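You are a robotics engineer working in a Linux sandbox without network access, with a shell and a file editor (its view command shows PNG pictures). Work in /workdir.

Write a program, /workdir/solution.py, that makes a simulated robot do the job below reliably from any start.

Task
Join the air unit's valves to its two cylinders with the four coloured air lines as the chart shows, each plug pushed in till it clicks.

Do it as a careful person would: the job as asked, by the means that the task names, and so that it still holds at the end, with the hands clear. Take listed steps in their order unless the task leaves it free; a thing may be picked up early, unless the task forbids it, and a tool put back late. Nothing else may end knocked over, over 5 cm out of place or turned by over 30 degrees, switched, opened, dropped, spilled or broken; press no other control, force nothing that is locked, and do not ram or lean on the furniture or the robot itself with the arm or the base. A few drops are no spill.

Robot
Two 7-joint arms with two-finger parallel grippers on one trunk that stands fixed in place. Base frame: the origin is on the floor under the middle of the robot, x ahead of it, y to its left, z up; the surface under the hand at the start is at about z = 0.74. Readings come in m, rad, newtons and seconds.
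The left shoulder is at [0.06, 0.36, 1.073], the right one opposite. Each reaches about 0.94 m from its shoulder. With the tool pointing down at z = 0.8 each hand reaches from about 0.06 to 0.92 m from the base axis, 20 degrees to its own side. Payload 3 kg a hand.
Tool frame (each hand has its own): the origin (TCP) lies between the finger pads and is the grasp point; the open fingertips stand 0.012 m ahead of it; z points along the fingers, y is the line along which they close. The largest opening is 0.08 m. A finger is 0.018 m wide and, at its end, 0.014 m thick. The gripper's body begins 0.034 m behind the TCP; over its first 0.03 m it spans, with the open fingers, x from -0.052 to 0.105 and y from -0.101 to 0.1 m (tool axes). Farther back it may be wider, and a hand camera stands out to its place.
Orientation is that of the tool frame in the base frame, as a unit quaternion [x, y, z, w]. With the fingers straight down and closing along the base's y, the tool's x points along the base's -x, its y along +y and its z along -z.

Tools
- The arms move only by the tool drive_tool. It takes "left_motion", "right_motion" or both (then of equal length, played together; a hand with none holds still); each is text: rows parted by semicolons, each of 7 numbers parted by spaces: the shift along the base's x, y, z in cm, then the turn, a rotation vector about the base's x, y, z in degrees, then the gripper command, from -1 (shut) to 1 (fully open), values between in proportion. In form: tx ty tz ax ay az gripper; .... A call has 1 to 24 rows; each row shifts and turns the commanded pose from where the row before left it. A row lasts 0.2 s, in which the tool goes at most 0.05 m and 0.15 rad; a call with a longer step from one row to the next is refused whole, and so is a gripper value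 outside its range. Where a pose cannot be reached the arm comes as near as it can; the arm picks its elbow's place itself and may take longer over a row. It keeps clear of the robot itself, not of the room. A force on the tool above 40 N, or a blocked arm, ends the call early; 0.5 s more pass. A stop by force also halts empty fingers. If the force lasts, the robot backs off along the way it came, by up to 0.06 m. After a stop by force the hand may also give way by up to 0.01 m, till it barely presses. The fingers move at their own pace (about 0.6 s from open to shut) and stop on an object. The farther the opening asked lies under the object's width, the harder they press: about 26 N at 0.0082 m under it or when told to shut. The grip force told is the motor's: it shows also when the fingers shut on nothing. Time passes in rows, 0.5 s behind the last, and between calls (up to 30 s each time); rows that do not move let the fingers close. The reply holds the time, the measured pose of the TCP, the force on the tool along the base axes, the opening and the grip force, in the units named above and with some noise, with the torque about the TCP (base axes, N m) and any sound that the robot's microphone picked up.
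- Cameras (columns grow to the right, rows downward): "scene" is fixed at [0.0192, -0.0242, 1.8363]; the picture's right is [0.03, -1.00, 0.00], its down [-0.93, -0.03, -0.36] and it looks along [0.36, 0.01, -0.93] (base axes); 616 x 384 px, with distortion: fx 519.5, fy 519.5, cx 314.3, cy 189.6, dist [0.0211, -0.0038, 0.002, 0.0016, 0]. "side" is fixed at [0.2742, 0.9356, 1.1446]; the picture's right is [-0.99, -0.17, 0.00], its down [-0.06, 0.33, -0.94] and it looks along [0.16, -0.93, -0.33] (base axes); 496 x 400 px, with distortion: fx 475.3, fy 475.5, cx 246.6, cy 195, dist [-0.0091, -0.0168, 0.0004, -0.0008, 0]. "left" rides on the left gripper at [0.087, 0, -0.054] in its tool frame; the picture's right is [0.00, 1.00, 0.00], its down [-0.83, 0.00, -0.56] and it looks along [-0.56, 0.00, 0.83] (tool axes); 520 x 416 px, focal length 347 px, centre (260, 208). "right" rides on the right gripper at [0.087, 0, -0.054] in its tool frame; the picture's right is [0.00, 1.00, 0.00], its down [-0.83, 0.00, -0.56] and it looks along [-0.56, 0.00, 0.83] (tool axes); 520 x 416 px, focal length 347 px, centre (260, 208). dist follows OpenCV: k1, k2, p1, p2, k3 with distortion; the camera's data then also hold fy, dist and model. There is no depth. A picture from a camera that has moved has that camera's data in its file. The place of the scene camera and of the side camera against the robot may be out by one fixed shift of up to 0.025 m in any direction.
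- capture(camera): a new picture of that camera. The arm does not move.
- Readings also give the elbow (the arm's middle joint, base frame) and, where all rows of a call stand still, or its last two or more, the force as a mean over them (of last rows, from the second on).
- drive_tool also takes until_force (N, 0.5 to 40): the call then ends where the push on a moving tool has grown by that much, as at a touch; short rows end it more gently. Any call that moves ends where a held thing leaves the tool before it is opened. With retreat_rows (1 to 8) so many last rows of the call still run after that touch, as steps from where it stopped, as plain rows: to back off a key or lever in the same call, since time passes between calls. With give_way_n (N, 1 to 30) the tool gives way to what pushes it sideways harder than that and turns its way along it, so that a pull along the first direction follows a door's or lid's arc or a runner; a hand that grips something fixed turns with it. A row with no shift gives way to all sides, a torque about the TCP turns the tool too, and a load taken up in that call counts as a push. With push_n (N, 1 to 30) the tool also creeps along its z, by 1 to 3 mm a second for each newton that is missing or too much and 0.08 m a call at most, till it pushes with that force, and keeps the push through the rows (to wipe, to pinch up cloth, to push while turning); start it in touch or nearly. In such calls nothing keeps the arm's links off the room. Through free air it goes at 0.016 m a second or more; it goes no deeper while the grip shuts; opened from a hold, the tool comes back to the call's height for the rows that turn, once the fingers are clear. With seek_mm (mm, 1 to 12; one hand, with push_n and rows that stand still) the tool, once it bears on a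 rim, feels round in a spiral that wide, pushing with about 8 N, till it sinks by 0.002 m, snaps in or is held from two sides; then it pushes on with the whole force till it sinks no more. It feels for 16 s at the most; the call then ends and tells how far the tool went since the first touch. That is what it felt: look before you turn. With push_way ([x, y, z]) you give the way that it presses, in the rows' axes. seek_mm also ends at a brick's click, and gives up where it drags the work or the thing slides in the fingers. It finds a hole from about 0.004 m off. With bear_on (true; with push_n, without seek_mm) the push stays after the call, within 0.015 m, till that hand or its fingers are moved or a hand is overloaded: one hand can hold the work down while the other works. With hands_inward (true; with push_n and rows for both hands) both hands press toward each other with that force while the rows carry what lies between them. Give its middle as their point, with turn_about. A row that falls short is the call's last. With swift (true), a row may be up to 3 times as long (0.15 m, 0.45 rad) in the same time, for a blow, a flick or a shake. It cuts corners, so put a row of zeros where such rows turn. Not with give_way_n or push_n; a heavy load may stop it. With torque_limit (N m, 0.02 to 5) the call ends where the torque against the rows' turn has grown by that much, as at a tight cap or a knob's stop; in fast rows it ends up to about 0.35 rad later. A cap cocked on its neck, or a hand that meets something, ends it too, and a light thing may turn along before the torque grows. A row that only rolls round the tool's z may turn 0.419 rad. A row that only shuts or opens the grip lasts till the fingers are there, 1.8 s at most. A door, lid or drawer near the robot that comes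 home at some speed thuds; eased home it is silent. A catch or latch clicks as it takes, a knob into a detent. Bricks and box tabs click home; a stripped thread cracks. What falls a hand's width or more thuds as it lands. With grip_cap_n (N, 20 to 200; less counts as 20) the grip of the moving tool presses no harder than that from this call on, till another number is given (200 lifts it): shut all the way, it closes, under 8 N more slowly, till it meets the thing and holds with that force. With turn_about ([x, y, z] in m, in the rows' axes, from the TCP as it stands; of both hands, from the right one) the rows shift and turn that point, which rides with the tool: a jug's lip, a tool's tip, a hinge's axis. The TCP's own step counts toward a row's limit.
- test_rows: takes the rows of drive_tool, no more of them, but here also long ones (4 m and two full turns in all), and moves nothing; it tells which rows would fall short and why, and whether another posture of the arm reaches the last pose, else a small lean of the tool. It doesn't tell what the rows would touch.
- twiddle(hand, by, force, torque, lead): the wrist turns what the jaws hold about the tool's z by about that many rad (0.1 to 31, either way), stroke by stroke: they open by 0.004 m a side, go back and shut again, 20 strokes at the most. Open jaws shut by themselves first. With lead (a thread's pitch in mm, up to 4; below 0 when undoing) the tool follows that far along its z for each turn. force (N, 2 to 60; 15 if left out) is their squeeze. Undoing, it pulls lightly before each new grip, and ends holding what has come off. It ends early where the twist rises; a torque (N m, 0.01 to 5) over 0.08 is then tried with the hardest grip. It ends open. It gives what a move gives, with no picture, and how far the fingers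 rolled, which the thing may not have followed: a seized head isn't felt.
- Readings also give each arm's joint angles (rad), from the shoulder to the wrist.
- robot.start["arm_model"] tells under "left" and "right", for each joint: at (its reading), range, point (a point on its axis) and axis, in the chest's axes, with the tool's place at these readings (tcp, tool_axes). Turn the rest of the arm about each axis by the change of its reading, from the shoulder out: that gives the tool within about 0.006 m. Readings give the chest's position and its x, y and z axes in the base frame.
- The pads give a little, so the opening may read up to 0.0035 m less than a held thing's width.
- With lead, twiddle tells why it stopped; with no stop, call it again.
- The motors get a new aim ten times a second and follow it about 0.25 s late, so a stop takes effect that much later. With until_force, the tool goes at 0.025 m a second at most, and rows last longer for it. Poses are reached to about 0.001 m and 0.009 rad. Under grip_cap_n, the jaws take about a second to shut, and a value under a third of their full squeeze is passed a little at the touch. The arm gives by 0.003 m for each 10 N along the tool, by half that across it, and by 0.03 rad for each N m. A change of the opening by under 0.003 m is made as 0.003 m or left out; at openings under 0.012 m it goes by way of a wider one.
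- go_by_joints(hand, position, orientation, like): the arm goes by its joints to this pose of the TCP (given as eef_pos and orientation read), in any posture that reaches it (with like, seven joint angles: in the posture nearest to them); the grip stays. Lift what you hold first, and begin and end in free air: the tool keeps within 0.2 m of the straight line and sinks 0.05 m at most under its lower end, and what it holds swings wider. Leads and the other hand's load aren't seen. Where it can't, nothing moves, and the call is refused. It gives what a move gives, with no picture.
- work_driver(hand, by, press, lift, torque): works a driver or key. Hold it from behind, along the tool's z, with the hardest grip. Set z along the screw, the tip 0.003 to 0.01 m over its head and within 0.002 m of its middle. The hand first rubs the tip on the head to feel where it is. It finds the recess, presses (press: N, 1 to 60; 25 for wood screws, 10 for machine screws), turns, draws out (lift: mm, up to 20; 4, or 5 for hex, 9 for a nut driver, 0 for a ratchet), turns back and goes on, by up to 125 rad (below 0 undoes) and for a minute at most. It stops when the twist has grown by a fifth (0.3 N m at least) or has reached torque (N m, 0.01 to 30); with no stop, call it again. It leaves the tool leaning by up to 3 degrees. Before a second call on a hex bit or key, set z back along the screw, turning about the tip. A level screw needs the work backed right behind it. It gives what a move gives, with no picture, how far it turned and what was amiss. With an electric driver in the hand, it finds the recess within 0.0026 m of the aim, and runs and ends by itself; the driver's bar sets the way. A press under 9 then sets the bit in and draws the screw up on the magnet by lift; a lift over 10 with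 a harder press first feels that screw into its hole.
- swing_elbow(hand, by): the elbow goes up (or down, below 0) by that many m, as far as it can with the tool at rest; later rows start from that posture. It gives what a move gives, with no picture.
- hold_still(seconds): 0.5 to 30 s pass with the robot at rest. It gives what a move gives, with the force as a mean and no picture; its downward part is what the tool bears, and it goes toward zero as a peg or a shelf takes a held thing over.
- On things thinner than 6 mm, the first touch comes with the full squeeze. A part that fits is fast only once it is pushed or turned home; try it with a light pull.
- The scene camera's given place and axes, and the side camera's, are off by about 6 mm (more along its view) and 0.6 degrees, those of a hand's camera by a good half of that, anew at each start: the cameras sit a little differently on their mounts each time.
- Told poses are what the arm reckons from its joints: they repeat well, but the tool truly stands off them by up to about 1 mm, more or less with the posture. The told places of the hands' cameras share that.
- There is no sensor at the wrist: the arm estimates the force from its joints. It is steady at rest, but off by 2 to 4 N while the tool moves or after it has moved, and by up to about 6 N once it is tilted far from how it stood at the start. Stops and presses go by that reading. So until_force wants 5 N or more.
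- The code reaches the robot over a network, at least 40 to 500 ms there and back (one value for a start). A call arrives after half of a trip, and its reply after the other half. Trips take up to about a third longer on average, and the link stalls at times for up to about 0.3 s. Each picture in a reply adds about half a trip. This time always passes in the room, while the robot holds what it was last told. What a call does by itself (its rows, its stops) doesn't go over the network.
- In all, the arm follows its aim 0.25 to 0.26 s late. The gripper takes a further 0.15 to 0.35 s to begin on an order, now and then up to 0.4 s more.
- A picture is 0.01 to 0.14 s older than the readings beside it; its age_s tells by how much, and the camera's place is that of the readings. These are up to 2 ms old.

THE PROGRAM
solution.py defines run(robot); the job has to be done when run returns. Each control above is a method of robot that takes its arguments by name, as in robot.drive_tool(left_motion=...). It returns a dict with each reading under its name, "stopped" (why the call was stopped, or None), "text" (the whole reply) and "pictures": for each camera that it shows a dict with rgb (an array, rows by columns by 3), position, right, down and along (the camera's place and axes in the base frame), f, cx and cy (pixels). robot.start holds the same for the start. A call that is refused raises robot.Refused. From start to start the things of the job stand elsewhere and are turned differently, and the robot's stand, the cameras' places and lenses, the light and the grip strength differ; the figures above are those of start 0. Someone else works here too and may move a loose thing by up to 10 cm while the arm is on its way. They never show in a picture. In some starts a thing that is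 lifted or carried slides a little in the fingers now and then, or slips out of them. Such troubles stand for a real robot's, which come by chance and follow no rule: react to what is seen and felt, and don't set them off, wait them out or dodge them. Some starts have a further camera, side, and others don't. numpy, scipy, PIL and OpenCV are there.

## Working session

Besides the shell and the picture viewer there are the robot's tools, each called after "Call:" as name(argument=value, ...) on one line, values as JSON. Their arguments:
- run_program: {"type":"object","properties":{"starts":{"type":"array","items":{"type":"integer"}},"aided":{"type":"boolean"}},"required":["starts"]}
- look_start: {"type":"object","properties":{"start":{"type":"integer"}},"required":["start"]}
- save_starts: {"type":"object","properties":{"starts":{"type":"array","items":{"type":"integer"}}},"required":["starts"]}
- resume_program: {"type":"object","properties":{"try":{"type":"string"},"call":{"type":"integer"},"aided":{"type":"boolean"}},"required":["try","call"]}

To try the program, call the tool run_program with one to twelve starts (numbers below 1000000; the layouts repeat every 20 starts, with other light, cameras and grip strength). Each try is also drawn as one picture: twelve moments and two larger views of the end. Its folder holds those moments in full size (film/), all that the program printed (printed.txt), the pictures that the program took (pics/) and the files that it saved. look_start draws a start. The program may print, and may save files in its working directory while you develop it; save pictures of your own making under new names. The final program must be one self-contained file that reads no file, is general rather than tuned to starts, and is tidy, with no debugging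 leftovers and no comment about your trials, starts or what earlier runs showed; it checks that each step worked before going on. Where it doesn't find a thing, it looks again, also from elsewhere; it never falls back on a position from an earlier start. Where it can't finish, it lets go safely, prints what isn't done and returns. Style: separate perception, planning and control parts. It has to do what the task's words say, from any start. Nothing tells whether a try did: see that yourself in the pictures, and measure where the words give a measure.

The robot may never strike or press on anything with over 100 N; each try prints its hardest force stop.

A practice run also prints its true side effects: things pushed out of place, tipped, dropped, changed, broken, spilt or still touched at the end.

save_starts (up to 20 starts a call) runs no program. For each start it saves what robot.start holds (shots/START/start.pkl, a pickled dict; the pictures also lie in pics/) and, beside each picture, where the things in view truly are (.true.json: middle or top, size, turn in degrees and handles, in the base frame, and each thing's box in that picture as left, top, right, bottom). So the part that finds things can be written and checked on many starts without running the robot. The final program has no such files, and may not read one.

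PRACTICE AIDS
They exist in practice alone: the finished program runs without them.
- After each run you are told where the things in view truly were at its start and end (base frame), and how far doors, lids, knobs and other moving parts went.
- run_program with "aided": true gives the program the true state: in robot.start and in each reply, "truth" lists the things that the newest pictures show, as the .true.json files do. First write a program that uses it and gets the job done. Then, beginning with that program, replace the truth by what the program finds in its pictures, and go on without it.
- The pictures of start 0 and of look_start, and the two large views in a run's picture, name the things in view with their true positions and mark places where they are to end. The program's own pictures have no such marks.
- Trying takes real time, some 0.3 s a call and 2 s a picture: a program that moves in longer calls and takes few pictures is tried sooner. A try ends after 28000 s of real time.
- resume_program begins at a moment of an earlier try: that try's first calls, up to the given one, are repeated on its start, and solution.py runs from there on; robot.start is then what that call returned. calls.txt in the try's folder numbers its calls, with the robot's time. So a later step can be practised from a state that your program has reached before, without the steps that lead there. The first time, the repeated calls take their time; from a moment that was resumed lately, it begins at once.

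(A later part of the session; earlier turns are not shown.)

View /workdir/v/a.png

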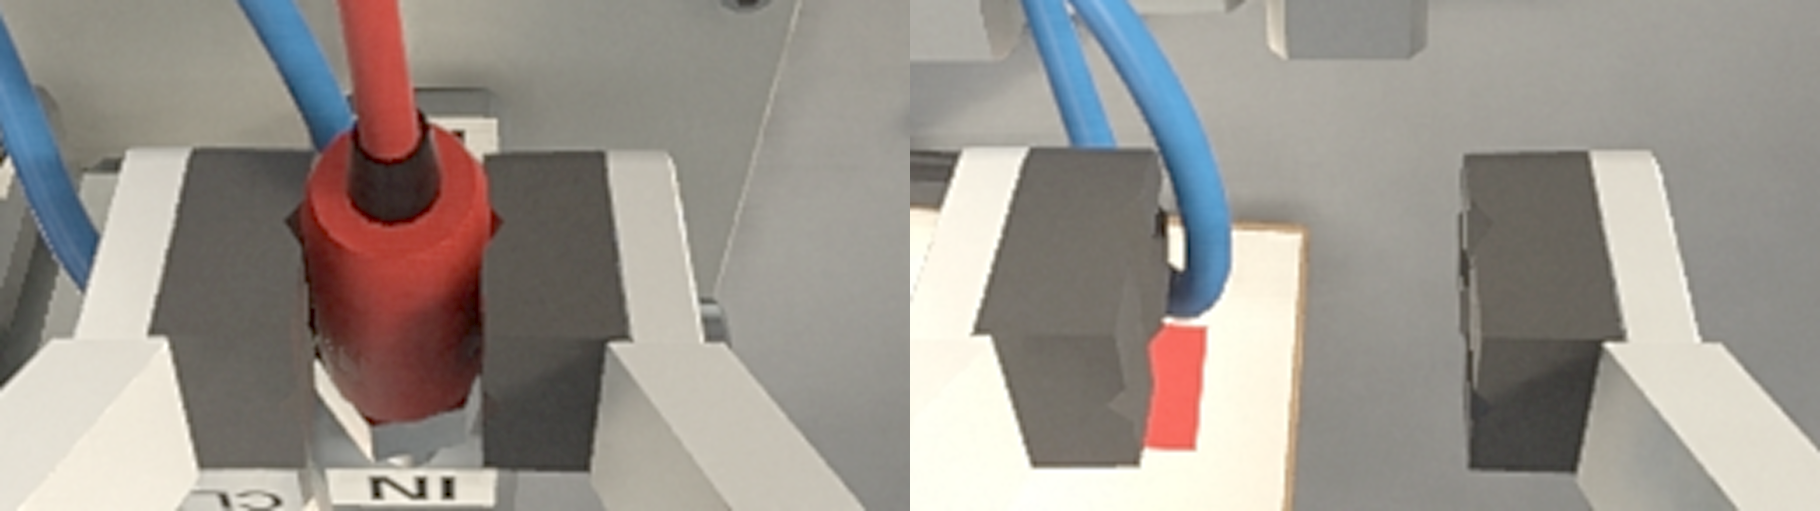

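```bash
cd /workdir; cat build.sh; wc -l src/*; cat src/0_head.py src/2_plan.py
```

```text
#!/bin/bash
# build.sh dbg | final
cd /workdir
if [ "$1" = final ]; then cat src/[0-4]_*.py | grep -v -E '^\s*log\(' > solution.py; else cat src/[0-4]_*.py src/9_dbg.py > solution.py; fi
python3 -m py_compile solution.py && wc -l solution.py
  150 src/0_head.py
  510 src/1_see.py
  313 src/2_plan.py
  114 src/3_act.py
  334 src/4_job.py
   29 src/9_dbg.py
 1450 total
"""Joins the air unit's valves to its cylinders with the four coloured air lines, as the chart shows.

Lengths are in metres and angles in radians, in the base frame unless a name says otherwise.
"""
from collections import Counter
from dataclasses import dataclass, replace
from itertools import product

import cv2
import numpy as np
from scipy.ndimage import map_coordinates, maximum_filter
from scipy.optimize import least_squares, minimize
from scipy.spatial.transform import Rotation

HANDS = ("left", "right")
SIDES = {"left": 1, "right": -1}
UP = np.array([0.0, 0.0, 1.0])
NOMINAL_TABLE = 0.74
HUES = {"red": 2.0, "yellow": 46.0, "green": 138.0, "blue": 213.0}

# The unit's ports from left to right, and their places along its front.
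PORT_NAMES = ("CLAMP IN", "CLAMP OUT", "1A", "1B", "2A", "2B", "LIFT OUT", "LIFT IN")
PORT_OFFSETS = np.array([0.196, 0.128, 0.057, 0.019, -0.019, -0.057, -0.128, -0.196])
PORT_HEIGHT = 0.042
VALVE_PORTS = (2, 3, 4, 5)
TABLE_DEPTH = 0.235             # from the ports to the table's front edge

# The chart draws the same row of ports as coloured dots. Its sheet leans back; the outline is
# given from the point on the table under the middle of that row.
CHART_DOTS = 0.87 * PORT_OFFSETS
CHART_DOT_HEIGHT = 0.166
CHART_SHEET = np.array([[-0.09, -0.212, 0.0], [-0.09, 0.212, 0.0], [0.064, 0.212, 0.27], [0.064, -0.212, 0.27]])

# A plug's parts as (place along its axis, radius), counted from the middle of its coloured body.
PLUG_RADIUS, PLUG_TAIL, PLUG_SHOULDER = 0.007, -0.017, 0.017
PLUG_SLEEVE = ((PLUG_TAIL, 0.0025), (-0.011, 0.0033))
PLUG_BODY = ((-0.011, 0.006), (-0.009, PLUG_RADIUS), (0.011, PLUG_RADIUS))
PLUG_NUT = ((0.011, 0.0073), (PLUG_SHOULDER, 0.0073))
TUBE_RADIUS = 0.002
TUBE_LENGTH = 0.29
TRACE_STEP = 0.007


def direction(heading, pitch=0.0):
    return np.array([np.cos(heading) * np.cos(pitch), np.sin(heading) * np.cos(pitch), np.sin(pitch)])


def wrapped(angle):
    return (angle + np.pi) % (2 * np.pi) - np.pi


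def grid(*axes):
    return np.stack(np.meshgrid(*axes, indexing="ij"), axis=-1).reshape(-1, len(axes))


@dataclass(frozen=True)
class Pose:
    """A frame: its origin, and its axes as the columns of a matrix."""
    position: np.ndarray
    axes: np.ndarray

    def to_base(self, points):
        return self.position + np.asarray(points) @ self.axes.T

    def to_local(self, points):
        return (np.asarray(points) - self.position) @ self.axes

    def shifted(self, shift):
        return Pose(self.position + shift, self.axes)

    @property
    def heading(self):
        """The way the frame faces, taken from its y axis, which points to its left."""
        return np.arctan2(-self.axes[0, 1], self.axes[1, 1])

    @property
    def lean(self):
        """Of a tool: how far its fingers are tipped forward."""
        return np.arcsin(self.axes[:, 2] @ direction(self.heading))


def upright_pose(position, heading):
    return Pose(np.asarray(position, float), Rotation.from_euler("z", heading).as_matrix())


def tool_pose(position, heading, lean=0.0):
    """Fingers down with the camera behind them; lean tips the fingers forward."""
    turn = Rotation.from_euler("ZY", [heading, -lean]).as_matrix()
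    return Pose(np.asarray(position, float), turn @ np.diag([-1.0, 1.0, -1.0]))


@dataclass(frozen=True)
class Unit:
    """The air unit. Its frame lies on the table under the middle of the port faces, x into the ports."""
    frame: Pose

    @property
    def table(self):
        return self.frame.position[2]

    @property
    def heading(self):
        return self.frame.heading

    def port(self, index):
        return self.frame.to_base([0.0, PORT_OFFSETS[index], PORT_HEIGHT])


@dataclass(frozen=True)
class Chart:
    """Where the chart stands, and for each colour the (valve port, cylinder port) that it asks for."""
    frame: Pose
    lines: dict


@dataclass(frozen=True)
class Plug:
    """A plug: the middle of its coloured body, and the way its stem points."""
    colour: str
    centre: np.ndarray
    heading: float
    pitch: float = 0.0

    @property
    def axis(self):
        return direction(self.heading, self.pitch)


@dataclass(frozen=True)
class LooseEnd:
    """A plug on the table, the view that shows it, and the tube as far as it could be followed.

    curl tells to which side of the plug the line bends, from 1 (left) to -1 (right).
    """
    plug: Plug
    view: "View"
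    tube: np.ndarray
    curl: float


@dataclass(frozen=True)
class TubeSpot:
    """A place where a tube lies on the table. It runs on at that heading, for the length rest, to a loose plug."""
    colour: str
    point: np.ndarray
    heading: float
    rest: float
    view: "View"



# ======================================================================================
# Planning
# ======================================================================================

SHOULDER = np.array([0.06, 0.36, 1.073])
WRIST = np.array([0.0, 0.0, -0.207])    # in tool axes
WRIST_OFFSET = 0.088                    # from there toward the shoulder, to where the forearm ends

LEAN = np.radians(6)                    # lifts the gripper's front over the valves' buttons
STEEP_LEAN = np.radians(17)             # for a plug that lies close under the ports
BACK_LEAN = np.radians(-16)             # for a plug that lies close to the shoulder
HOVER = 0.09
HANG_HEIGHT = 0.37                      # a line held at this height hangs free of the table
HANGING_LENGTH = 0.334                  # and at this one its other plug just touches

# The unit's left half as blocks on the table: (x from, x to, y from, y to, top).
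UNIT_BLOCKS = ((-0.022, 0.088, 0.0, 0.25, 0.004), (0.009, 0.057, 0.115, 0.21, 0.055), (0.022, 0.042, 0.21, 0.24, 0.04),
               (0.009, 0.085, 0.0, 0.078, 0.056), (0.022, 0.05, 0.0, 0.076, 0.087))
CHART_BLOCKS = ((-0.11, 0.16, -0.22, 0.22, 0.07), (-0.06, 0.16, -0.22, 0.22, 0.14),
                (-0.02, 0.16, -0.22, 0.22, 0.21), (0.02, 0.16, -0.22, 0.22, 0.28))


# ---- Room to move ---------------------------------------------------------------------

def wrist_heading(hand, pose):
    """The tool's heading, counted the way round that the wrist can turn, and what is left of its range."""
    x, y, _ = pose.position - SHOULDER * [1, SIDES[hand], 1]
    middle = np.arctan2(y, x) - SIDES[hand] * np.radians(45)
    turn = wrapped(pose.heading - middle)
    return middle + turn, np.radians(155) - abs(turn)


def strain(hand, *poses):
    """How badly these poses suit the arm: it grows as the arm is stretched or folded, to infinity out of reach."""
    x, y, z = (np.array([pose.to_base(WRIST) for pose in poses]) - SHOULDER * [1, SIDES[hand], 1]).T
    outward = np.hypot(x, y) - WRIST_OFFSET
    longest, shortest = np.hypot(outward, z).max(), np.hypot(outward, np.maximum(z, 0)).min()
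    if longest > 0.705 or shortest < 0.185 or any(wrist_heading(hand, pose)[1] < 0 for pose in poses):
        return np.inf
    return 2 * longest + 50 * max(0.0, 0.215 - shortest)


def poses_between(hand, start, end, spacing):
    """Evenly spaced poses from start to end."""
    swing = (wrist_heading(hand, end)[0] - wrist_heading(hand, start)[0]) * UP
    tilt = (Rotation.from_rotvec(-swing) * Rotation.from_matrix(end.axes @ start.axes.T)).as_rotvec()
    shift = end.position - start.position
    count = int(np.ceil(max(np.linalg.norm(shift) / spacing, np.linalg.norm(swing + tilt) / 0.125, 1)))
    return [Pose(start.position + share * shift,
                 (Rotation.from_rotvec(share * swing) * Rotation.from_rotvec(share * tilt)).as_matrix() @ start.axes)
            for share in np.linspace(0, 1, count + 1)]


def hand_underside(opening):
    """Points on the fingers, the gripper's body, its camera and the wrist, in tool axes."""
    def sheet(x_from, x_to, half_width, z):
        return grid(np.linspace(x_from, x_to, int((x_to - x_from) / 0.008) + 2),
                    np.linspace(-half_width, half_width, int(half_width / 0.004) + 2), [z])

    finger = np.vstack([grid([-0.009, 0, 0.009], [0, 0.007, 0.014], [0.012]), grid([-0.011, 0.011], [0.018], [-0.005]),
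                        grid([-0.012, 0.012], [0.025], [-0.02])]) + [0, opening / 2, 0]
    wrist = [[0.09 * np.cos(a), 0.09 * np.sin(a), z] for a in np.arange(0, 6.2, 0.3) for z in (-0.1, -0.2)]
    return np.vstack([finger, finger * [1, -1, 1], sheet(-0.032, 0.032, 0.102, -0.034),
                      sheet(-0.052, -0.036, 0.04, -0.04), sheet(0.065, 0.105, 0.025, -0.036), wrist])


class Room:
    """What the hands must keep off: the unit, the plugs in its ports and the chart."""

    def __init__(self, unit, chart, filled_ports):
        self.unit, self.chart, self.filled_ports = unit, chart, filled_ports
        blocks = [*UNIT_BLOCKS, *[(x0, x1, -y1, -y0, top) for x0, x1, y0, y1, top in UNIT_BLOCKS]]
        blocks += [(0.0, 0.009, y - 0.009, y + 0.009, 0.051) for y in PORT_OFFSETS]
        blocks += [(-0.036, 0.0, y - 0.0075, y + 0.0075, 0.0495) for y in PORT_OFFSETS[sorted(filled_ports)]]
        self.solids = [(unit.frame, np.array(blocks))] + ([(chart.frame, np.array(CHART_BLOCKS))] if chart else [])

    def distance(self, points):
        """From the nearest of these points to the nearest block; below 0 inside one."""
        nearest = np.inf
        for frame, blocks in self.solids:
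            x, y, z = frame.to_local(points).T[..., None]
            gaps = np.stack([np.maximum(blocks[:, 0] - x, x - blocks[:, 1]),
                             np.maximum(blocks[:, 2] - y, y - blocks[:, 3]), z - blocks[:, 4]])
            nearest = min(nearest, (np.linalg.norm(np.maximum(gaps, 0), axis=0) + np.minimum(gaps.max(0), 0)).min())
        return nearest

    def clearance(self, pose, opening):
        return self.distance(pose.to_base(hand_underside(opening)))

    def spot(self, x, y, z, heading=0.0, lean=LEAN):
        """A pose of the tool, given in the unit's frame."""
        return tool_pose(self.unit.frame.to_base([x, y, z]), self.unit.heading + heading, lean)

    def parking(self, hand):
        """Where a hand waits, out of the other one's way."""
        return self.spot(-0.12, 0.52 * SIDES[hand], HANG_HEIGHT, lean=0.0)

    def raised(self, pose, height):
        return pose.shifted(max(0.0, self.unit.table + height - pose.position[2]) * UP)

    def route(self, hand, start, end):
        """Up, across and down, no higher than it has to be."""
        for height in (0.075, 0.12, 0.2, HANG_HEIGHT):
            across = [self.raised(start, height), self.raised(end, height)]
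            if all(self.clearance(pose, 0.04) > 0.012 for pose in poses_between(hand, *across, 0.02)):
                break
        return [*across, end]

    def seated_port(self, colour):
        """The port that holds one plug of that line, or None."""
        return next((port for port in self.chart.lines[colour] if port in self.filled_ports), None)


# ---- Grasps ---------------------------------------------------------------------------

@dataclass(frozen=True)
class Grasp:
    """A pose of the tool at a lying plug. grip is the TCP in the plug's frame."""
    pose: Pose
    lean: float
    grip: np.ndarray
    opening: float
    cost: float


def swept_by_fingers(pose, opening):
    """Points of the table that the fingers come down on and sweep as they shut."""
    points = grid(np.linspace(-0.01, 0.01, 9), np.linspace(0.006, opening / 2 + 0.015, 10), [0.012])
    return pose.to_base(np.vstack([points, points * [1, -1, 1]]))


def plan_grasp(hand, plug, view, room, backward=False):
    """The best way to take a lying plug, or None.

    The fingers may come down askew, as the plug turns into line when they shut.
    """
    grasps = []
    for skew, lean in grid(np.radians([0, -12, 12, -24, 24, -36, 36]), [LEAN, STEEP_LEAN, BACK_LEAN]):
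        fingertips = 0.012 * np.cos(lean) + 0.009 * abs(np.sin(lean))
        grip = np.array([0.012 * skew ** 2 - 0.002, 0.0, fingertips + 0.0022 - PLUG_RADIUS])
        pose = tool_pose(plug_frame(plug).to_base(grip), plug.heading + skew + backward * np.pi, lean)
        if strain(hand, pose) == np.inf:
            continue
        for play in (0.012, 0.007):
            opening = play + 2 * (PLUG_RADIUS / np.cos(skew) + 0.009 * abs(np.tan(skew)))
            clearance = room.clearance(pose, opening)
            if clearance > 0.001:
                cost = (abs(skew) + 4 * abs(lean - LEAN) + 5 * (lean < 0) + 30 * (0.012 - play)
                        + 200 * max(0.0, 0.007 - clearance) + 12 * litter(view, swept_by_fingers(pose, opening), plug))
                grasps.append(Grasp(pose, lean, grip, opening, cost))
    return min(grasps, key=lambda grasp: grasp.cost, default=None)


def held_plug(tool, grasp, colour):
    """Where the plug is if the tool still holds it as it was grasped."""
    return Plug(colour, upright_pose(tool.position, tool.heading).to_base(-grasp.grip), tool.heading)


def seating_pose(room, port, tool, grasp, plug):
    """The tool's pose with the held plug home in that port; None if the plug has slid or tipped too far."""
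    grip = plug_frame(plug).to_local(tool.position)
    pose = tool_pose(plug_frame(plug_in_port(room.unit, port, plug.colour)).to_base(grip), room.unit.heading,
                     grasp.lean - np.clip(plug.pitch, -np.radians(8), grasp.lean - np.radians(3)))
    firm = np.linalg.norm(grip - grasp.grip) < 0.0045 and -np.radians(10) < plug.pitch < np.radians(6)
    return pose if firm and room.clearance(pose, 2 * PLUG_RADIUS) > 0.001 else None


# ---- Carrying a line ------------------------------------------------------------------

def lifting_route(room, grasp):
    """Draws a line away from the unit's end and up, till it hangs, then to the front of the unit."""
    x, y, _ = room.unit.frame.to_local(grasp.position)
    if x < -0.07:
        return [grasp.shifted(0.05 * UP), room.spot(max(x, -0.1), y, HANG_HEIGHT)]
    clear = np.sign(y) * max(abs(y), 0.37)
    return [grasp.shifted(0.05 * UP), Pose(room.spot(x, clear, 0.12).position, grasp.axes),
            room.spot(min(x, 0.08), clear, HANG_HEIGHT), room.spot(-0.07, clear, HANG_HEIGHT)]


def landing_route(room, first, second):
    """Lowers a hanging line before its first port so that its other plug comes to lie before the second.

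    That plug meets the table between the second pose and the third, and is then tipped over nose forward.
    """
    span = PORT_OFFSETS[second] - PORT_OFFSETS[first]
    aside = np.sign(span) * np.interp(abs(span), [0.07, 0.18], [0.08, 0.15])
    y = PORT_OFFSETS[first]
    return [*(room.spot(-0.065, y + aside, z) for z in (HANG_HEIGHT, HANGING_LENGTH + 0.007, HANGING_LENGTH - 0.012)),
            room.spot(-0.11, y + 0.9 * aside, 0.3), room.spot(-0.15, y + 0.75 * aside, 0.215, lean=-LEAN),
            room.spot(-0.15, y, 0.095, lean=-LEAN)]


def landing_zone(room, first, second):
    """Points of the table that the line will cover as it comes down."""
    near, far = PORT_OFFSETS[first], PORT_OFFSETS[second]
    far += np.sign(far - near) * 0.07
    return room.unit.frame.to_base(grid(np.linspace(-0.19, -0.06, 8), np.linspace(near, far, 12), [0.0]))


def free_spot(room, hand, views, colour, point, heading=0.0):
    """A bare place of the table before the unit and near that point, where a plug of that line can be laid."""
    y, port = np.clip(room.unit.frame.to_local(point)[1], -0.2, 0.2), room.seated_port(colour)
    if port is not None:
        y = np.clip(y, PORT_OFFSETS[port] - 0.13, PORT_OFFSETS[port] + 0.13)
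    patch = grid(np.linspace(-0.04, 0.04, 21), np.linspace(-0.04, 0.04, 21), [0.0])
    others = [other for other in HUES if other != colour]

    def cost(spot):
        pose = room.spot(*spot, heading)
        return (40 * max(litter(view, pose.position + patch, colours=others) for view in views)
                + 6 * abs(spot[1] - y) + 10 * abs(spot[0] + 0.13) + min(strain(hand, pose), 10))

    return min(grid([-0.1, -0.13, -0.16], y + np.arange(-0.09, 0.091, 0.03), [0.0]), key=cost)


# ---- What to do next ------------------------------------------------------------------

@dataclass(frozen=True)
class Carry:
    """Take this end with this hand to this port, or with no port to a free spot."""
    end: LooseEnd
    hand: str
    backward: bool
    port: object
    cost: float

    @property
    def key(self):
        return self.end.plug.colour, self.hand, self.backward, self.port


@dataclass(frozen=True)
class Drag:
    """Pinch a tube at the first pose and draw it to the second, which brings its plug to where it can be taken."""
    OPENING = 0.02
    spot: TubeSpot
    hand: str
    start: Pose
    end: Pose
    cost: float

    @property
    def key(self):
        return self.spot.colour, self.hand, round(self.spot.rest / 0.03)


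def plan_carries(colour, ends, room):
    """All ways to take a plug of that line. ends holds each colour's loose ends."""
    others = [end for other in ends if other != colour for end in ends[other]]
    buried = any(lies_under(own.view, colour, own.tube, other.plug.colour, other.tube)
                 for own in ends[colour] for other in others)
    ports, carries = room.chart.lines[colour], []
    for end, hand, backward in product(ends[colour], HANDS, (False, True)):
        grasp = plan_grasp(hand, end.plug, end.view, room, backward)
        if grasp is None:
            continue
        options = {None: (9, [])}
        for port, other_port in (ports, ports[::-1]):
            if backward or grasp.lean < 0 or port in room.filled_ports:
                continue
            options[port] = (0, [room.spot(x, PORT_OFFSETS[port], PORT_HEIGHT) for x in (-0.055, -0.02)])
            if other_port not in room.filled_ports:
                options[port] = (3 + landing_cost(end, others, room, port, other_port),
                                 options[port][1] + landing_route(room, port, other_port))
        carries += [Carry(end, hand, backward, port, cost + grasp.cost + 2.5 * buried + strain(hand, grasp.pose, *poses))
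                    for port, (cost, poses) in options.items()]
    return [carry for carry in carries if carry.cost < np.inf]


def landing_cost(end, others, room, first, second):
    """Counts against a line curling the wrong way, other lines in the way, and a long line laid before a short one.

    A line that itself lies before the unit is better taken early.
    """
    wrong_curl = (1 - end.curl * np.sign(PORT_OFFSETS[second] - PORT_OFFSETS[first])) / 2
    zone = landing_zone(room, first, second)[:, None, :2]
    in_the_way = any(np.linalg.norm(zone - other.tube[:, :2], axis=2).min() < 0.025 for other in others)
    covers = any(port not in room.filled_ports for port in range(min(first, second) + 1, max(first, second)))
    x, y, _ = room.unit.frame.to_local(end.plug.centre)
    before_unit = x < 0 and abs(y) < 0.24
    return 4 * wrong_curl + 3 * in_the_way + 2.5 * covers + 0.6 * (first not in VALVE_PORTS) - 1.2 * before_unit


def plan_drags(spots, room, views):
    """All ways to draw a line by one of these spots of its tube, till its loose plug lies in the open."""
    drags, unit = [], room.unit
    for spot, hand in product(spots, HANDS):
        seated = room.seated_port(spot.colour)
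        if seated is None:
            side, toward = np.sign(unit.frame.to_local(spot.point)[1]), spot.point
        else:
            side = np.sign(PORT_OFFSETS[list(room.chart.lines[spot.colour])].mean() - PORT_OFFSETS[seated])
            toward = unit.port(seated) + side * TUBE_LENGTH * unit.frame.axes[:, 1]
        heading = unit.heading + side * np.interp(spot.rest, [0.05, 0.13], np.radians([50, 90]))
        goal = (unit.frame.to_base(free_spot(room, hand, views, spot.colour, toward))
                - min(spot.rest, 0.09) * direction(heading) + 0.016 * UP)
        if seated is not None:
            tail = plug_frame(plug_in_port(unit, seated, spot.colour)).to_base([PLUG_TAIL, 0, 0])
            if np.linalg.norm(goal - tail) > TUBE_LENGTH - spot.rest:
                continue
        others, turn = [other for other in HUES if other != spot.colour], wrapped(heading - spot.heading)
        for skew, half_turn in grid(np.radians([0, -30, 30]), [0, np.pi]):
            start = tool_pose(spot.point + (0.012 - TUBE_RADIUS) * UP, spot.heading + skew + half_turn)
            end = tool_pose(goal, start.heading + turn)
            clearance = min(room.clearance(start, Drag.OPENING), room.clearance(end.shifted(0.006 * UP), Drag.OPENING))
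            if clearance > 0.002 and abs(wrist_heading(hand, end)[0] - wrist_heading(hand, start)[0] - turn) < 1:
                clutter = litter(spot.view, swept_by_fingers(start, Drag.OPENING), colours=others)
                cost = (3 if seated is not None else 9) + 15 * spot.rest + abs(skew) + 60 * clutter
                drags.append(Drag(spot, hand, start, end, cost + strain(hand, start, end)))
    return [drag for drag in drags if drag.cost < np.inf]
```

```bash
cd /workdir; cat src/3_act.py src/9_dbg.py
```

```text
# ======================================================================================
# Control
# ======================================================================================

class Setback(Exception):
    """A step did not work; the message says what was seen or felt."""


def steps_along(hand, poses, spacing):
    """The (shift, turn) of each row that takes the hand through these poses."""
    path = poses[:1]
    for pose in poses[1:]:
        repeated = np.allclose(pose.position, path[-1].position) and np.allclose(pose.axes, path[-1].axes)
        if pose is poses[-1] or not repeated:
            path += poses_between(hand, path[-1], pose, spacing)[1:]
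    return [np.r_[end.position - start.position, Rotation.from_matrix(end.axes @ start.axes.T).as_rotvec()]
            for start, end in zip(path, path[1:])]


class Arms:
    """Both arms with their grippers, cameras and the microphone."""
    ROW_SECONDS = 0.2
    ROWS_PER_CALL = 24
    ROWS_PER_SWING = 6
    FULL_OPENING = 0.08

    def __init__(self, robot):
        self.robot = robot
        self.reading = robot.start
        self.asked_opening = {hand: self.FULL_OPENING for hand in HANDS}
        self.mount_error = {hand: np.zeros(4) for hand in HANDS}
        self.clicks = self.pops = 0

    def pose(self, hand):
        return Pose(np.array(self.reading[f"{hand}_eef_pos"]),
                    Rotation.from_quat(self.reading[f"{hand}_orientation"]).as_matrix())

    def opening(self, hand):
        return self.reading[f"{hand}_opening"]

    def snapshot(self, hand):
        """A new picture with the readings that belong to it."""
        return self.robot.capture(camera=hand)["pictures"][hand], self.pose(hand), self.opening(hand)

    def look(self, hand):
        return View(*self.snapshot(hand), self.mount_error[hand])

    def command(self, control, **arguments):
        """Calls one of the robot's controls, and keeps its readings and what was heard."""
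        try:
            self.reading = control(**arguments)
        except self.robot.Refused as refusal:
            raise Setback(f"a move was refused: {refusal}") from refusal
        heard = " ".join(line for line in self.reading["text"].splitlines() if line.startswith("heard"))
        self.clicks += "snap" in heard or "click" in heard
        self.pops += "pop" in heard

    def drive(self, steps, **options):
        """Plays each hand's steps, all hands together. Returns why that ended early, or None."""
        count = max(map(len, steps.values()))
        for first in range(0, count, self.ROWS_PER_CALL):
            motions = {}
            for hand, own in steps.items():
                rows = (own + [np.zeros(6)] * count)[first:min(first + self.ROWS_PER_CALL, count)]
                grip = 2 * self.asked_opening[hand] / self.FULL_OPENING - 1
                motions[f"{hand}_motion"] = "; ".join(
                    " ".join(f"{value:.4f}" for value in (*row[:3] * 100, *np.degrees(row[3:]), grip)) for row in rows)
            self.command(self.robot.drive_tool, **motions, **options)
            if self.reading["stopped"]:
                return self.reading["stopped"]
        return None

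    def follow(self, routes, speed=0.22, settle=0, steady=False, **options):
        """Takes each hand through its poses. Returns why that ended early, or None.

        With steady, each change of speed is spread over one swing of a hanging line, which keeps it calm.
        """
        steps = {}
        for hand, route in routes.items():
            own = steps_along(hand, [self.pose(hand), *route], speed * self.ROW_SECONDS)
            if steady:
                spread = np.ones(self.ROWS_PER_SWING) / self.ROWS_PER_SWING
                own = list(np.apply_along_axis(np.convolve, 0, np.array(own), spread))
            steps[hand] = own + [np.zeros(6)] * settle
        return self.drive(steps, **options)

    def go(self, routes, **options):
        """Like follow, for hands that have to arrive."""
        stopped = self.follow(routes, **options)
        for hand, route in routes.items():
            miss = np.linalg.norm(self.pose(hand).position - route[-1].position)
            if stopped or miss > 0.008:
                raise Setback(f"the {hand} hand ended {miss:.3f} m short ({stopped or 'no stop was told'})")

    def set_opening(self, hand, opening):
        self.asked_opening[hand] = opening
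        self.drive({hand: [np.zeros(6)] * 3})

    def push(self, hand, way, force):
        """Presses that way, feeling round for a hole, till the tool sinks no more."""
        self.drive({hand: [np.zeros(6)] * 3}, push_n=force, seek_mm=5, push_way=[float(part) for part in way])

    def raise_elbow(self, hand):
        """Brings back an elbow that has swung aside, where it would come to meet the trunk."""
        if abs(self.reading[f"{hand}_joint angles"][4]) > 0.4:
            self.command(self.robot.swing_elbow, hand=hand, by=0.2)

    def unwind(self, hand, pose):
        """Goes to that pose by the joints, in the posture nearest to the one at the start."""
        self.command(self.robot.go_by_joints, hand=hand, position=pose.position.tolist(),
                     orientation=Rotation.from_matrix(pose.axes).as_quat().tolist(),
                     like=list(self.robot.start[f"{hand}_joint angles"]))




import pickle as _pk
_LOG, _CALLS, _R = [], [], []
def log(*a):
    _LOG.append(f"[{len(_CALLS)}] " + ' '.join(map(str, a)))
class _Spy:
    def __init__(s, r): s.r = r; s.start = r.start; s.Refused = r.Refused
    def __getattr__(s, n):
        def f(**k):
            o = getattr(s.r, n)(**k)
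            _CALLS.append((n, k, {a: b for a, b in o.items() if a != 'pictures'}))
            for l in o['text'].splitlines():
                if l.startswith('heard'): log('   ', l)
            if o['stopped'] and 'as much as was asked' not in o['stopped'] and 'bears again' not in o['stopped']: log('    STOP', o['stopped'])
            return o
        return f
_run = run
_Job = Job.__init__
def _init(self, robot): _Job(self, robot); _R.append(self)
Job.__init__ = _init
_print = print
def print(*a): log('PRINT', *a); _print(*a)
def run(robot):
    try: _run(_Spy(robot))
    finally:
        j = _R[-1]
        open('log.txt', 'w').write('\n'.join(_LOG) + '\n')
        _pk.dump(dict(calls=_CALLS, mount=j.arms.mount_error, unit=j.unit and (j.unit.frame.position, j.unit.heading), chart=j.chart and (j.chart.frame.position, j.chart.frame.heading, j.chart.lines)), open('log.pkl', 'wb'))
```

```bash
cd /workdir; cat src/4_job.py
```

```text
# ======================================================================================
# The job
# ======================================================================================

class Job:
    MOST_ROUNDS = 32
    MOST_REPEATS = 4
    # Where the left hand looks from, the right one opposite: (x, y, height, lean in degrees).
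    UNIT_LOOKOUTS = ((0.33, 0.30, 0.36, 0), (0.40, 0.18, 0.36, 0), (0.28, 0.18, 0.40, -5), (0.48, 0.25, 0.38, 0))
    LINE_LOOKOUTS = ((-0.14, 0.28, 0.39, -4), (-0.14, 0.46, 0.36, -14), (-0.08, 0.17, 0.33, -16), (0.02, 0.42, 0.36, -6))
    CHART_LOOKOUTS = ((-0.05, 0.0, 0.41, 22), (0.0, 0.06, 0.40, 16), (-0.1, -0.06, 0.38, 26), (-0.1, 0.05, 0.43, 20))
    PORT_LOOKOUT = (-0.01, 0.15, 0.19, 0)

    def __init__(self, robot):
        self.arms = Arms(robot)
        self.unit = self.chart = None
        self.views = []
        self.held = {}
        self.filled_ports, self.ajar_ports = set(), set()
        self.tries = Counter()

    @property
    def room(self):
        return Room(self.unit, self.chart, self.filled_ports)

    def open_lines(self):
        return {colour: ports for colour, ports in self.chart.lines.items() if not self.filled_ports >= set(ports)}

    def colour_at(self, port):
        return next(colour for colour, ports in self.chart.lines.items() if port in ports)

    def do(self):
        self.find_unit()
        self.measure_unit()
        self.read_chart()
        for _ in range(self.MOST_ROUNDS):
            try:
                if not self.take_a_step():
                    break
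            except Setback as setback:
                print(f"Setback: {setback}")
                self.recover()
        self.park()

    def take_a_step(self):
        """Does the next thing. Tells whether there may be more to do."""
        pressable = [port for port in sorted(self.ajar_ports) if self.tries["press", port] < 2]
        if pressable:
            self.press_again(pressable[0])
        elif self.open_lines():
            move = self.choose_move()
            if move is None:
                self.tries["search"] += 1
                return self.tries["search"] < 2
            self.tries[move.key] += 1
            (self.carry if isinstance(move, Carry) else self.drag)(move)
        else:
            self.inspect(self.look_with_both(*self.PORT_LOOKOUT))
            return bool(self.open_lines()) or any(self.tries["press", port] < 2 for port in self.ajar_ports)
        return True

    def choose_move(self):
        """The best move that has not failed too often, or None. Tubes are dragged where plugs can't be taken."""
        ends, room, moves = self.find_lines(), self.room, []
        for colour in ends:
            carries = plan_carries(colour, ends, room)
            moves += carries
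            if not carries or sum(self.tries[key] for key in {carry.key for carry in carries}) >= 2:
                spots = find_tube_spots(self.views, colour, self.unit, self.chart, self.filled_ports, ends[colour])
                moves += plan_drags(spots, room, self.views)
        moves = [move for move in moves if self.tries[move.key] < self.MOST_REPEATS]
        log('moves', [(*m.key, round(float(m.cost), 1)) for m in sorted(moves, key=lambda m: m.cost + 0.6 * self.tries[m.key] ** 2)[:4]])
        return min(moves, key=lambda move: move.cost + 0.6 * self.tries[move.key] ** 2, default=None)

    def unfinished(self):
        """What is not done, in words."""
        if self.chart is None:
            return ["no line is joined"]
        return [f"the {self.colour_at(port)} plug is not {'fully ' * (port in self.ajar_ports)}in {name}"
                for port, name in enumerate(PORT_NAMES) if port not in self.filled_ports or port in self.ajar_ports]

    # ---- Getting about ----------------------------------------------------------------

    def travel(self, targets, **options):
        self.arms.go({hand: self.room.route(hand, self.arms.pose(hand), target) for hand, target in targets.items()},
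                     **options)

    def travel_alone(self, hand, target):
        """Takes this hand there while the other one goes out of its way."""
        other = HANDS[hand == "left"]
        self.travel({hand: target, other: self.room.parking(other)}, settle=1)

    def look_with_both(self, x, y, height, lean):
        self.travel({hand: self.room.spot(x, y * SIDES[hand], height, lean=np.radians(lean)) for hand in HANDS}, settle=1)
        return [self.arms.look(hand) for hand in HANDS]

    def park(self):
        """Takes both hands clear of the work; an arm that can't get there along a line goes by its joints."""
        for hand in sorted(HANDS, key=lambda hand: -SIDES[hand] * self.arms.pose(hand).position[1]):
            try:
                self.travel({hand: self.room.parking(hand)})
            except Setback:
                self.arms.follow({hand: [self.room.raised(self.arms.pose(hand), HANG_HEIGHT)]})
                self.arms.unwind(hand, self.room.parking(hand))

    def recover(self):
        """Frees the hands and looks at what is in the ports."""
        try:
            self.let_go()
            self.park()
            self.inspect(self.look_with_both(*self.PORT_LOOKOUT))
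        except Setback as setback:
            print(f"Setback: {setback}")

    # ---- Looking ----------------------------------------------------------------------

    def find_unit(self):
        arms = self.arms
        snapshots = {hand: [arms.snapshot(hand)] for hand in HANDS}
        for x, y, height, lean in self.UNIT_LOOKOUTS:
            arms.go({hand: [tool_pose([x, y * SIDES[hand], NOMINAL_TABLE + height], 0.0, np.radians(lean))]
                     for hand in HANDS}, settle=1)
            errors = {}
            for hand in HANDS:
                snapshots[hand].append(arms.snapshot(hand))
                errors[hand] = find_mount_error([View(*snapshot, np.zeros(4)) for snapshot in snapshots[hand]])
            arms.mount_error.update({hand: error for hand, error in errors.items() if error is not None})
            self.unit = find_unit([View(*snapshots[hand][-1], arms.mount_error[hand]) for hand in HANDS]) or self.unit
            if self.unit and all(error is not None for error in errors.values()):
                return
        if self.unit is None:
            raise Setback("the air unit was not found")

    def measure_unit(self):
        for x, y, height in ((-0.05, 0.15, 0.15), (-0.03, 0.17, 0.12), (-0.07, 0.16, 0.18)):
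            views = self.look_with_both(x, y, height, 0)
            unit, ports = refine_unit(self.unit, views, 0.012)
            unit, ports = refine_unit(unit, views, 0.004)
            log('unit', self.unit.frame.position.round(4), '->', unit.frame.position.round(4), round(np.degrees(unit.heading), 2), ports)
            if len(ports) >= 4:
                self.unit = unit
                return
        raise Setback("the unit's ports were not seen clearly")

    def read_chart(self):
        for hand, (x, y, height, lean) in product(HANDS, self.CHART_LOOKOUTS):
            self.travel_alone(hand, self.room.spot(x, y * SIDES[hand], height, lean=np.radians(lean)))
            self.chart = read_chart(self.arms.look(hand), self.unit.table)
            if self.chart:
                log('chart', self.unit.frame.to_local(self.chart.frame.position).round(3), round(np.degrees(self.chart.frame.heading)), self.chart.lines)
                return
        raise Setback("the chart could not be read")

    def find_lines(self):
        """The loose ends of each unfinished line."""
        self.views = []
        for lookout in self.LINE_LOOKOUTS:
            self.views += self.look_with_both(*lookout)
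            if lookout is self.LINE_LOOKOUTS[0]:
                for hand in HANDS:
                    self.arms.raise_elbow(hand)
            ends = {colour: find_loose_ends(self.views, colour, self.unit, self.chart, self.filled_ports)
                    for colour in self.open_lines()}
            log('ends', {c: [(*self.unit.frame.to_local(e.plug.centre)[:2].round(3).tolist(), round(np.degrees(e.plug.heading))) for e in E] for c, E in ends.items()})
            if all(len(ends[colour]) >= len(set(self.chart.lines[colour]) - self.filled_ports) for colour in ends):
                break
        return ends

    def inspect(self, views):
        """Notes the ports whose plugs these views show to be out again, or not quite home."""
        for port in sorted(self.filled_ports):
            gaps = [find_port_gap(view, self.unit, port, self.colour_at(port)) for view in views]
            gaps = [gap for gap in gaps if gap is not None]
            log('gap', port, np.round(np.array(gaps) * 1000, 1)) if any(v.shows([self.unit.port(port)])[0] for v in views) else 0
            if gaps and min(gaps) > (0.0025 if self.arms.pops else 0.004):
                self.ajar_ports.add(port)
            elif gaps:
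                self.ajar_ports.discard(port)
            elif any(find_port_hole(view, self.unit, port, 0.002) is not None for view in views):
                print(f"The plug has come out of {PORT_NAMES[port]}")
                self.filled_ports.remove(port)
                self.ajar_ports.discard(port)

    # ---- Handling one line ------------------------------------------------------------

    def carry(self, move):
        arms, hand, colour = self.arms, move.hand, move.end.plug.colour
        grasp = self.pick_up(move)
        if move.port is None or grasp.lean < 0:
            self.lay_down(hand, colour)
            return
        if self.room.seated_port(colour) is None:
            other_port, = set(self.chart.lines[colour]) - {move.port}
            over, near, touching, *tipping = landing_route(self.room, move.port, other_port)
            arms.go({hand: lifting_route(self.room, grasp.pose)}, speed=0.18, steady=True)
            arms.go({hand: [over, near]}, speed=0.2, steady=True)
            # Grazing the table stops the hanging plug's swing near its middle.
            arms.go({hand: [touching]}, speed=0.005)
            arms.go({hand: tipping}, speed=0.14, steady=True)
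        self.plug_in(hand, grasp, move.port)

    def pick_up(self, move):
        arms, hand, plug = self.arms, move.hand, move.end.plug
        grasp = plan_grasp(hand, plug, move.end.view, self.room, move.backward)
        arms.asked_opening[hand] = 0.04
        self.travel_alone(hand, tool_pose(grasp.pose.position + HOVER * UP, grasp.pose.heading, min(grasp.lean, LEAN)))
        view = arms.look(hand)
        near = [seen for seen in find_plugs(view, plug.colour, plug.centre[2], self.chart)
                if np.linalg.norm(seen.centre - plug.centre) < 0.015 and abs(wrapped(seen.heading - plug.heading)) < 0.5]
        grasp = plan_grasp(hand, near[0], view, self.room, move.backward) if near else None
        if grasp is None:
            raise Setback(f"from close by, the {plug.colour} plug is not where it can be taken")
        log('grasp', plug.colour, 'moved', (1000 * (near[0].centre - plug.centre)[:2]).round(1), 'skew', round(np.degrees(wrapped(grasp.pose.heading - near[0].heading))), 'lean', round(np.degrees(grasp.lean)), 'open', round(grasp.opening, 3), 'cost', round(grasp.cost, 2), 'clear', round(self.room.clearance(grasp.pose, grasp.opening), 4))
        self.take(hand, grasp.pose, grasp.opening, plug.colour)
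        self.check_grip(hand)
        return grasp

    def take(self, hand, pose, opening, colour):
        """Comes down to that pose, slowly at the end, and shuts the fingers."""
        arms = self.arms
        arms.asked_opening[hand] = opening
        arms.go({hand: [pose.shifted(0.025 * UP)]}, speed=0.12, settle=2)
        if not arms.follow({hand: [pose.shifted(0.004 * UP)]}, speed=0.025, until_force=8):
            arms.follow({hand: [pose]}, speed=0.007, until_force=6)
        log('down', bool(arms.reading['stopped']), (1000 * (arms.pose(hand).position - pose.position)).round(1))
        if arms.pose(hand).position[2] > pose.position[2] + 0.003:
            raise Setback(f"the hand met something on its way down to the {colour} line")
        self.held[hand] = colour
        arms.set_opening(hand, 0.0)

    def check_grip(self, hand):
        if not 0.01 < self.arms.opening(hand) < 0.015:
            raise Setback(f"the fingers are {self.arms.opening(hand):.4f} m apart, which is not a plug's width")

    def plug_in(self, hand, grasp, port):
        arms, forward, colour = self.arms, direction(self.unit.heading), self.colour_at(port)
        for _ in range(2):
            self.travel({hand: self.room.spot(-0.055, PORT_OFFSETS[port], 0.075, lean=grasp.lean)}, speed=0.12, settle=1)
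            self.check_grip(hand)
            plug = find_held_plug(arms.look(hand), held_plug(arms.pose(hand), grasp, colour))
            log('held', plug and ((1000 * (plug_frame(plug).to_local(arms.pose(hand).position) - grasp.grip)).round(1), round(float(np.degrees(plug.pitch)), 1)))
            seat = plug and seating_pose(self.room, port, arms.pose(hand), grasp, plug)
            if seat is None:
                raise Setback(f"the {colour} plug has slid between the fingers")
            arms.go({hand: [seat.shifted(-0.032 * forward), seat.shifted(-0.025 * forward)]}, speed=0.06, settle=2)
            if self.press(hand, seat):
                self.leave_in_port(hand, port)
                return
            arms.go({hand: [arms.pose(hand).shifted(-0.025 * forward)]}, speed=0.03)
        raise Setback(f"the {colour} plug did not click into {PORT_NAMES[port]}")

    def press(self, hand, seat):
        """Brings the held plug to a touch and pushes it on, harder once it is in the hole. Tells whether it clicked."""
        arms, forward, clicks = self.arms, direction(self.unit.heading), self.arms.clicks
        arms.follow({hand: [seat]}, speed=0.012, until_force=7)
        log('touch', (1000 * (arms.pose(hand).position - seat.position)).round(1), arms.clicks - clicks, bool(arms.reading['stopped']))
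        for force, most_left in ((22, np.inf), (30, 0.008)):
            if arms.clicks == clicks and (seat.position - arms.pose(hand).position) @ forward < most_left:
                self.check_grip(hand)
                arms.push(hand, forward, force)
                log('pushed', force, (1000 * (arms.pose(hand).position - seat.position)).round(1), arms.clicks - clicks)
        return arms.clicks > clicks

    def leave_in_port(self, hand, port):
        self.filled_ports.add(port)
        self.release(hand)
        self.travel({hand: self.room.spot(-0.01, PORT_OFFSETS[port], 0.15, lean=0.0)}, settle=2)
        self.inspect([self.arms.look(hand)])

    def press_again(self, port):
        """Takes hold of a plug that stands out of its port and pushes it home."""
        self.tries["press", port] += 1
        seat = self.room.spot(-PLUG_SHOULDER - 0.006, PORT_OFFSETS[port], PORT_HEIGHT + 0.005)
        hand = min(HANDS, key=lambda hand: strain(hand, seat))
        self.arms.asked_opening[hand] = 0.024
        self.travel_alone(hand, seat.shifted(0.05 * UP))
        self.take(hand, seat, 0.024, self.colour_at(port))
        self.check_grip(hand)
        self.arms.push(hand, direction(self.unit.heading), 30)
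        self.leave_in_port(hand, port)

    def drag(self, move):
        arms, hand = self.arms, move.hand
        arms.asked_opening[hand] = move.OPENING
        self.travel_alone(hand, move.start.shifted(0.06 * UP))
        self.take(hand, move.start, move.OPENING, move.spot.colour)
        log('pinch', move.spot.colour, self.unit.frame.to_local(move.start.position).round(3), round(np.degrees(move.start.heading)), self.unit.frame.to_local(move.end.position).round(3), round(np.degrees(move.end.heading)), 'rest', round(move.spot.rest, 3), 'opening', arms.opening(hand))
        if not 0.0005 < arms.opening(hand) < 0.005:
            raise Setback(f"the fingers are {arms.opening(hand):.4f} m apart, which is not a tube's width")
        halfway = poses_between(hand, move.start, move.end, 0.02)
        halfway = halfway[len(halfway) // 2].shifted(0.04 * UP)
        arms.follow({hand: [halfway, move.end.shifted(0.03 * UP), move.end.shifted(0.006 * UP)]},
                    speed=0.025, until_force=7)
        self.release(hand)

    def lay_down(self, hand, colour):
        arms, room = self.arms, self.room
        heading = arms.pose(hand).heading - self.unit.heading
        x, y, _ = free_spot(room, hand, self.views, colour, arms.pose(hand).position, heading)
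        spot = room.spot(x, y, PLUG_RADIUS + 0.011, heading, np.clip(arms.pose(hand).lean, BACK_LEAN, LEAN))
        self.travel({hand: spot.shifted(0.02 * UP)}, speed=0.12)
        arms.follow({hand: [spot]}, speed=0.02, until_force=6)
        self.release(hand)

    def release(self, hand):
        self.held.pop(hand, None)
        self.arms.set_opening(hand, 0.024)
        self.arms.go({hand: [self.arms.pose(hand).shifted(0.04 * UP)]}, speed=0.08)

    def let_go(self):
        """Frees the hands: a plug that is off the table is laid down, unless it is in a port."""
        for hand, colour in list(self.held.items()):
            x, y, z = self.unit.frame.to_local(self.arms.pose(hand).position)
            port = int(np.argmin(np.abs(PORT_OFFSETS - y)))
            if self.arms.opening(hand) < 0.009 or z < 0.025:
                self.release(hand)
            elif -0.028 < x < 0 and z < 0.06 and port in self.chart.lines[colour]:
                self.leave_in_port(hand, port)
            else:
                try:
                    self.lay_down(hand, colour)
                except Setback:
                    self.arms.follow({hand: [self.arms.pose(hand).shifted((0.02 - z) * UP)]}, speed=0.02, until_force=6)
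                    self.release(hand)


def run(robot):
    job = Job(robot)
    try:
        job.do()
    except Setback as setback:
        print(f"Stopped: {setback}")
    unfinished = job.unfinished()
    print("Not done: " + "; ".join(unfinished) if unfinished else "All four lines are joined as the chart shows.")
```

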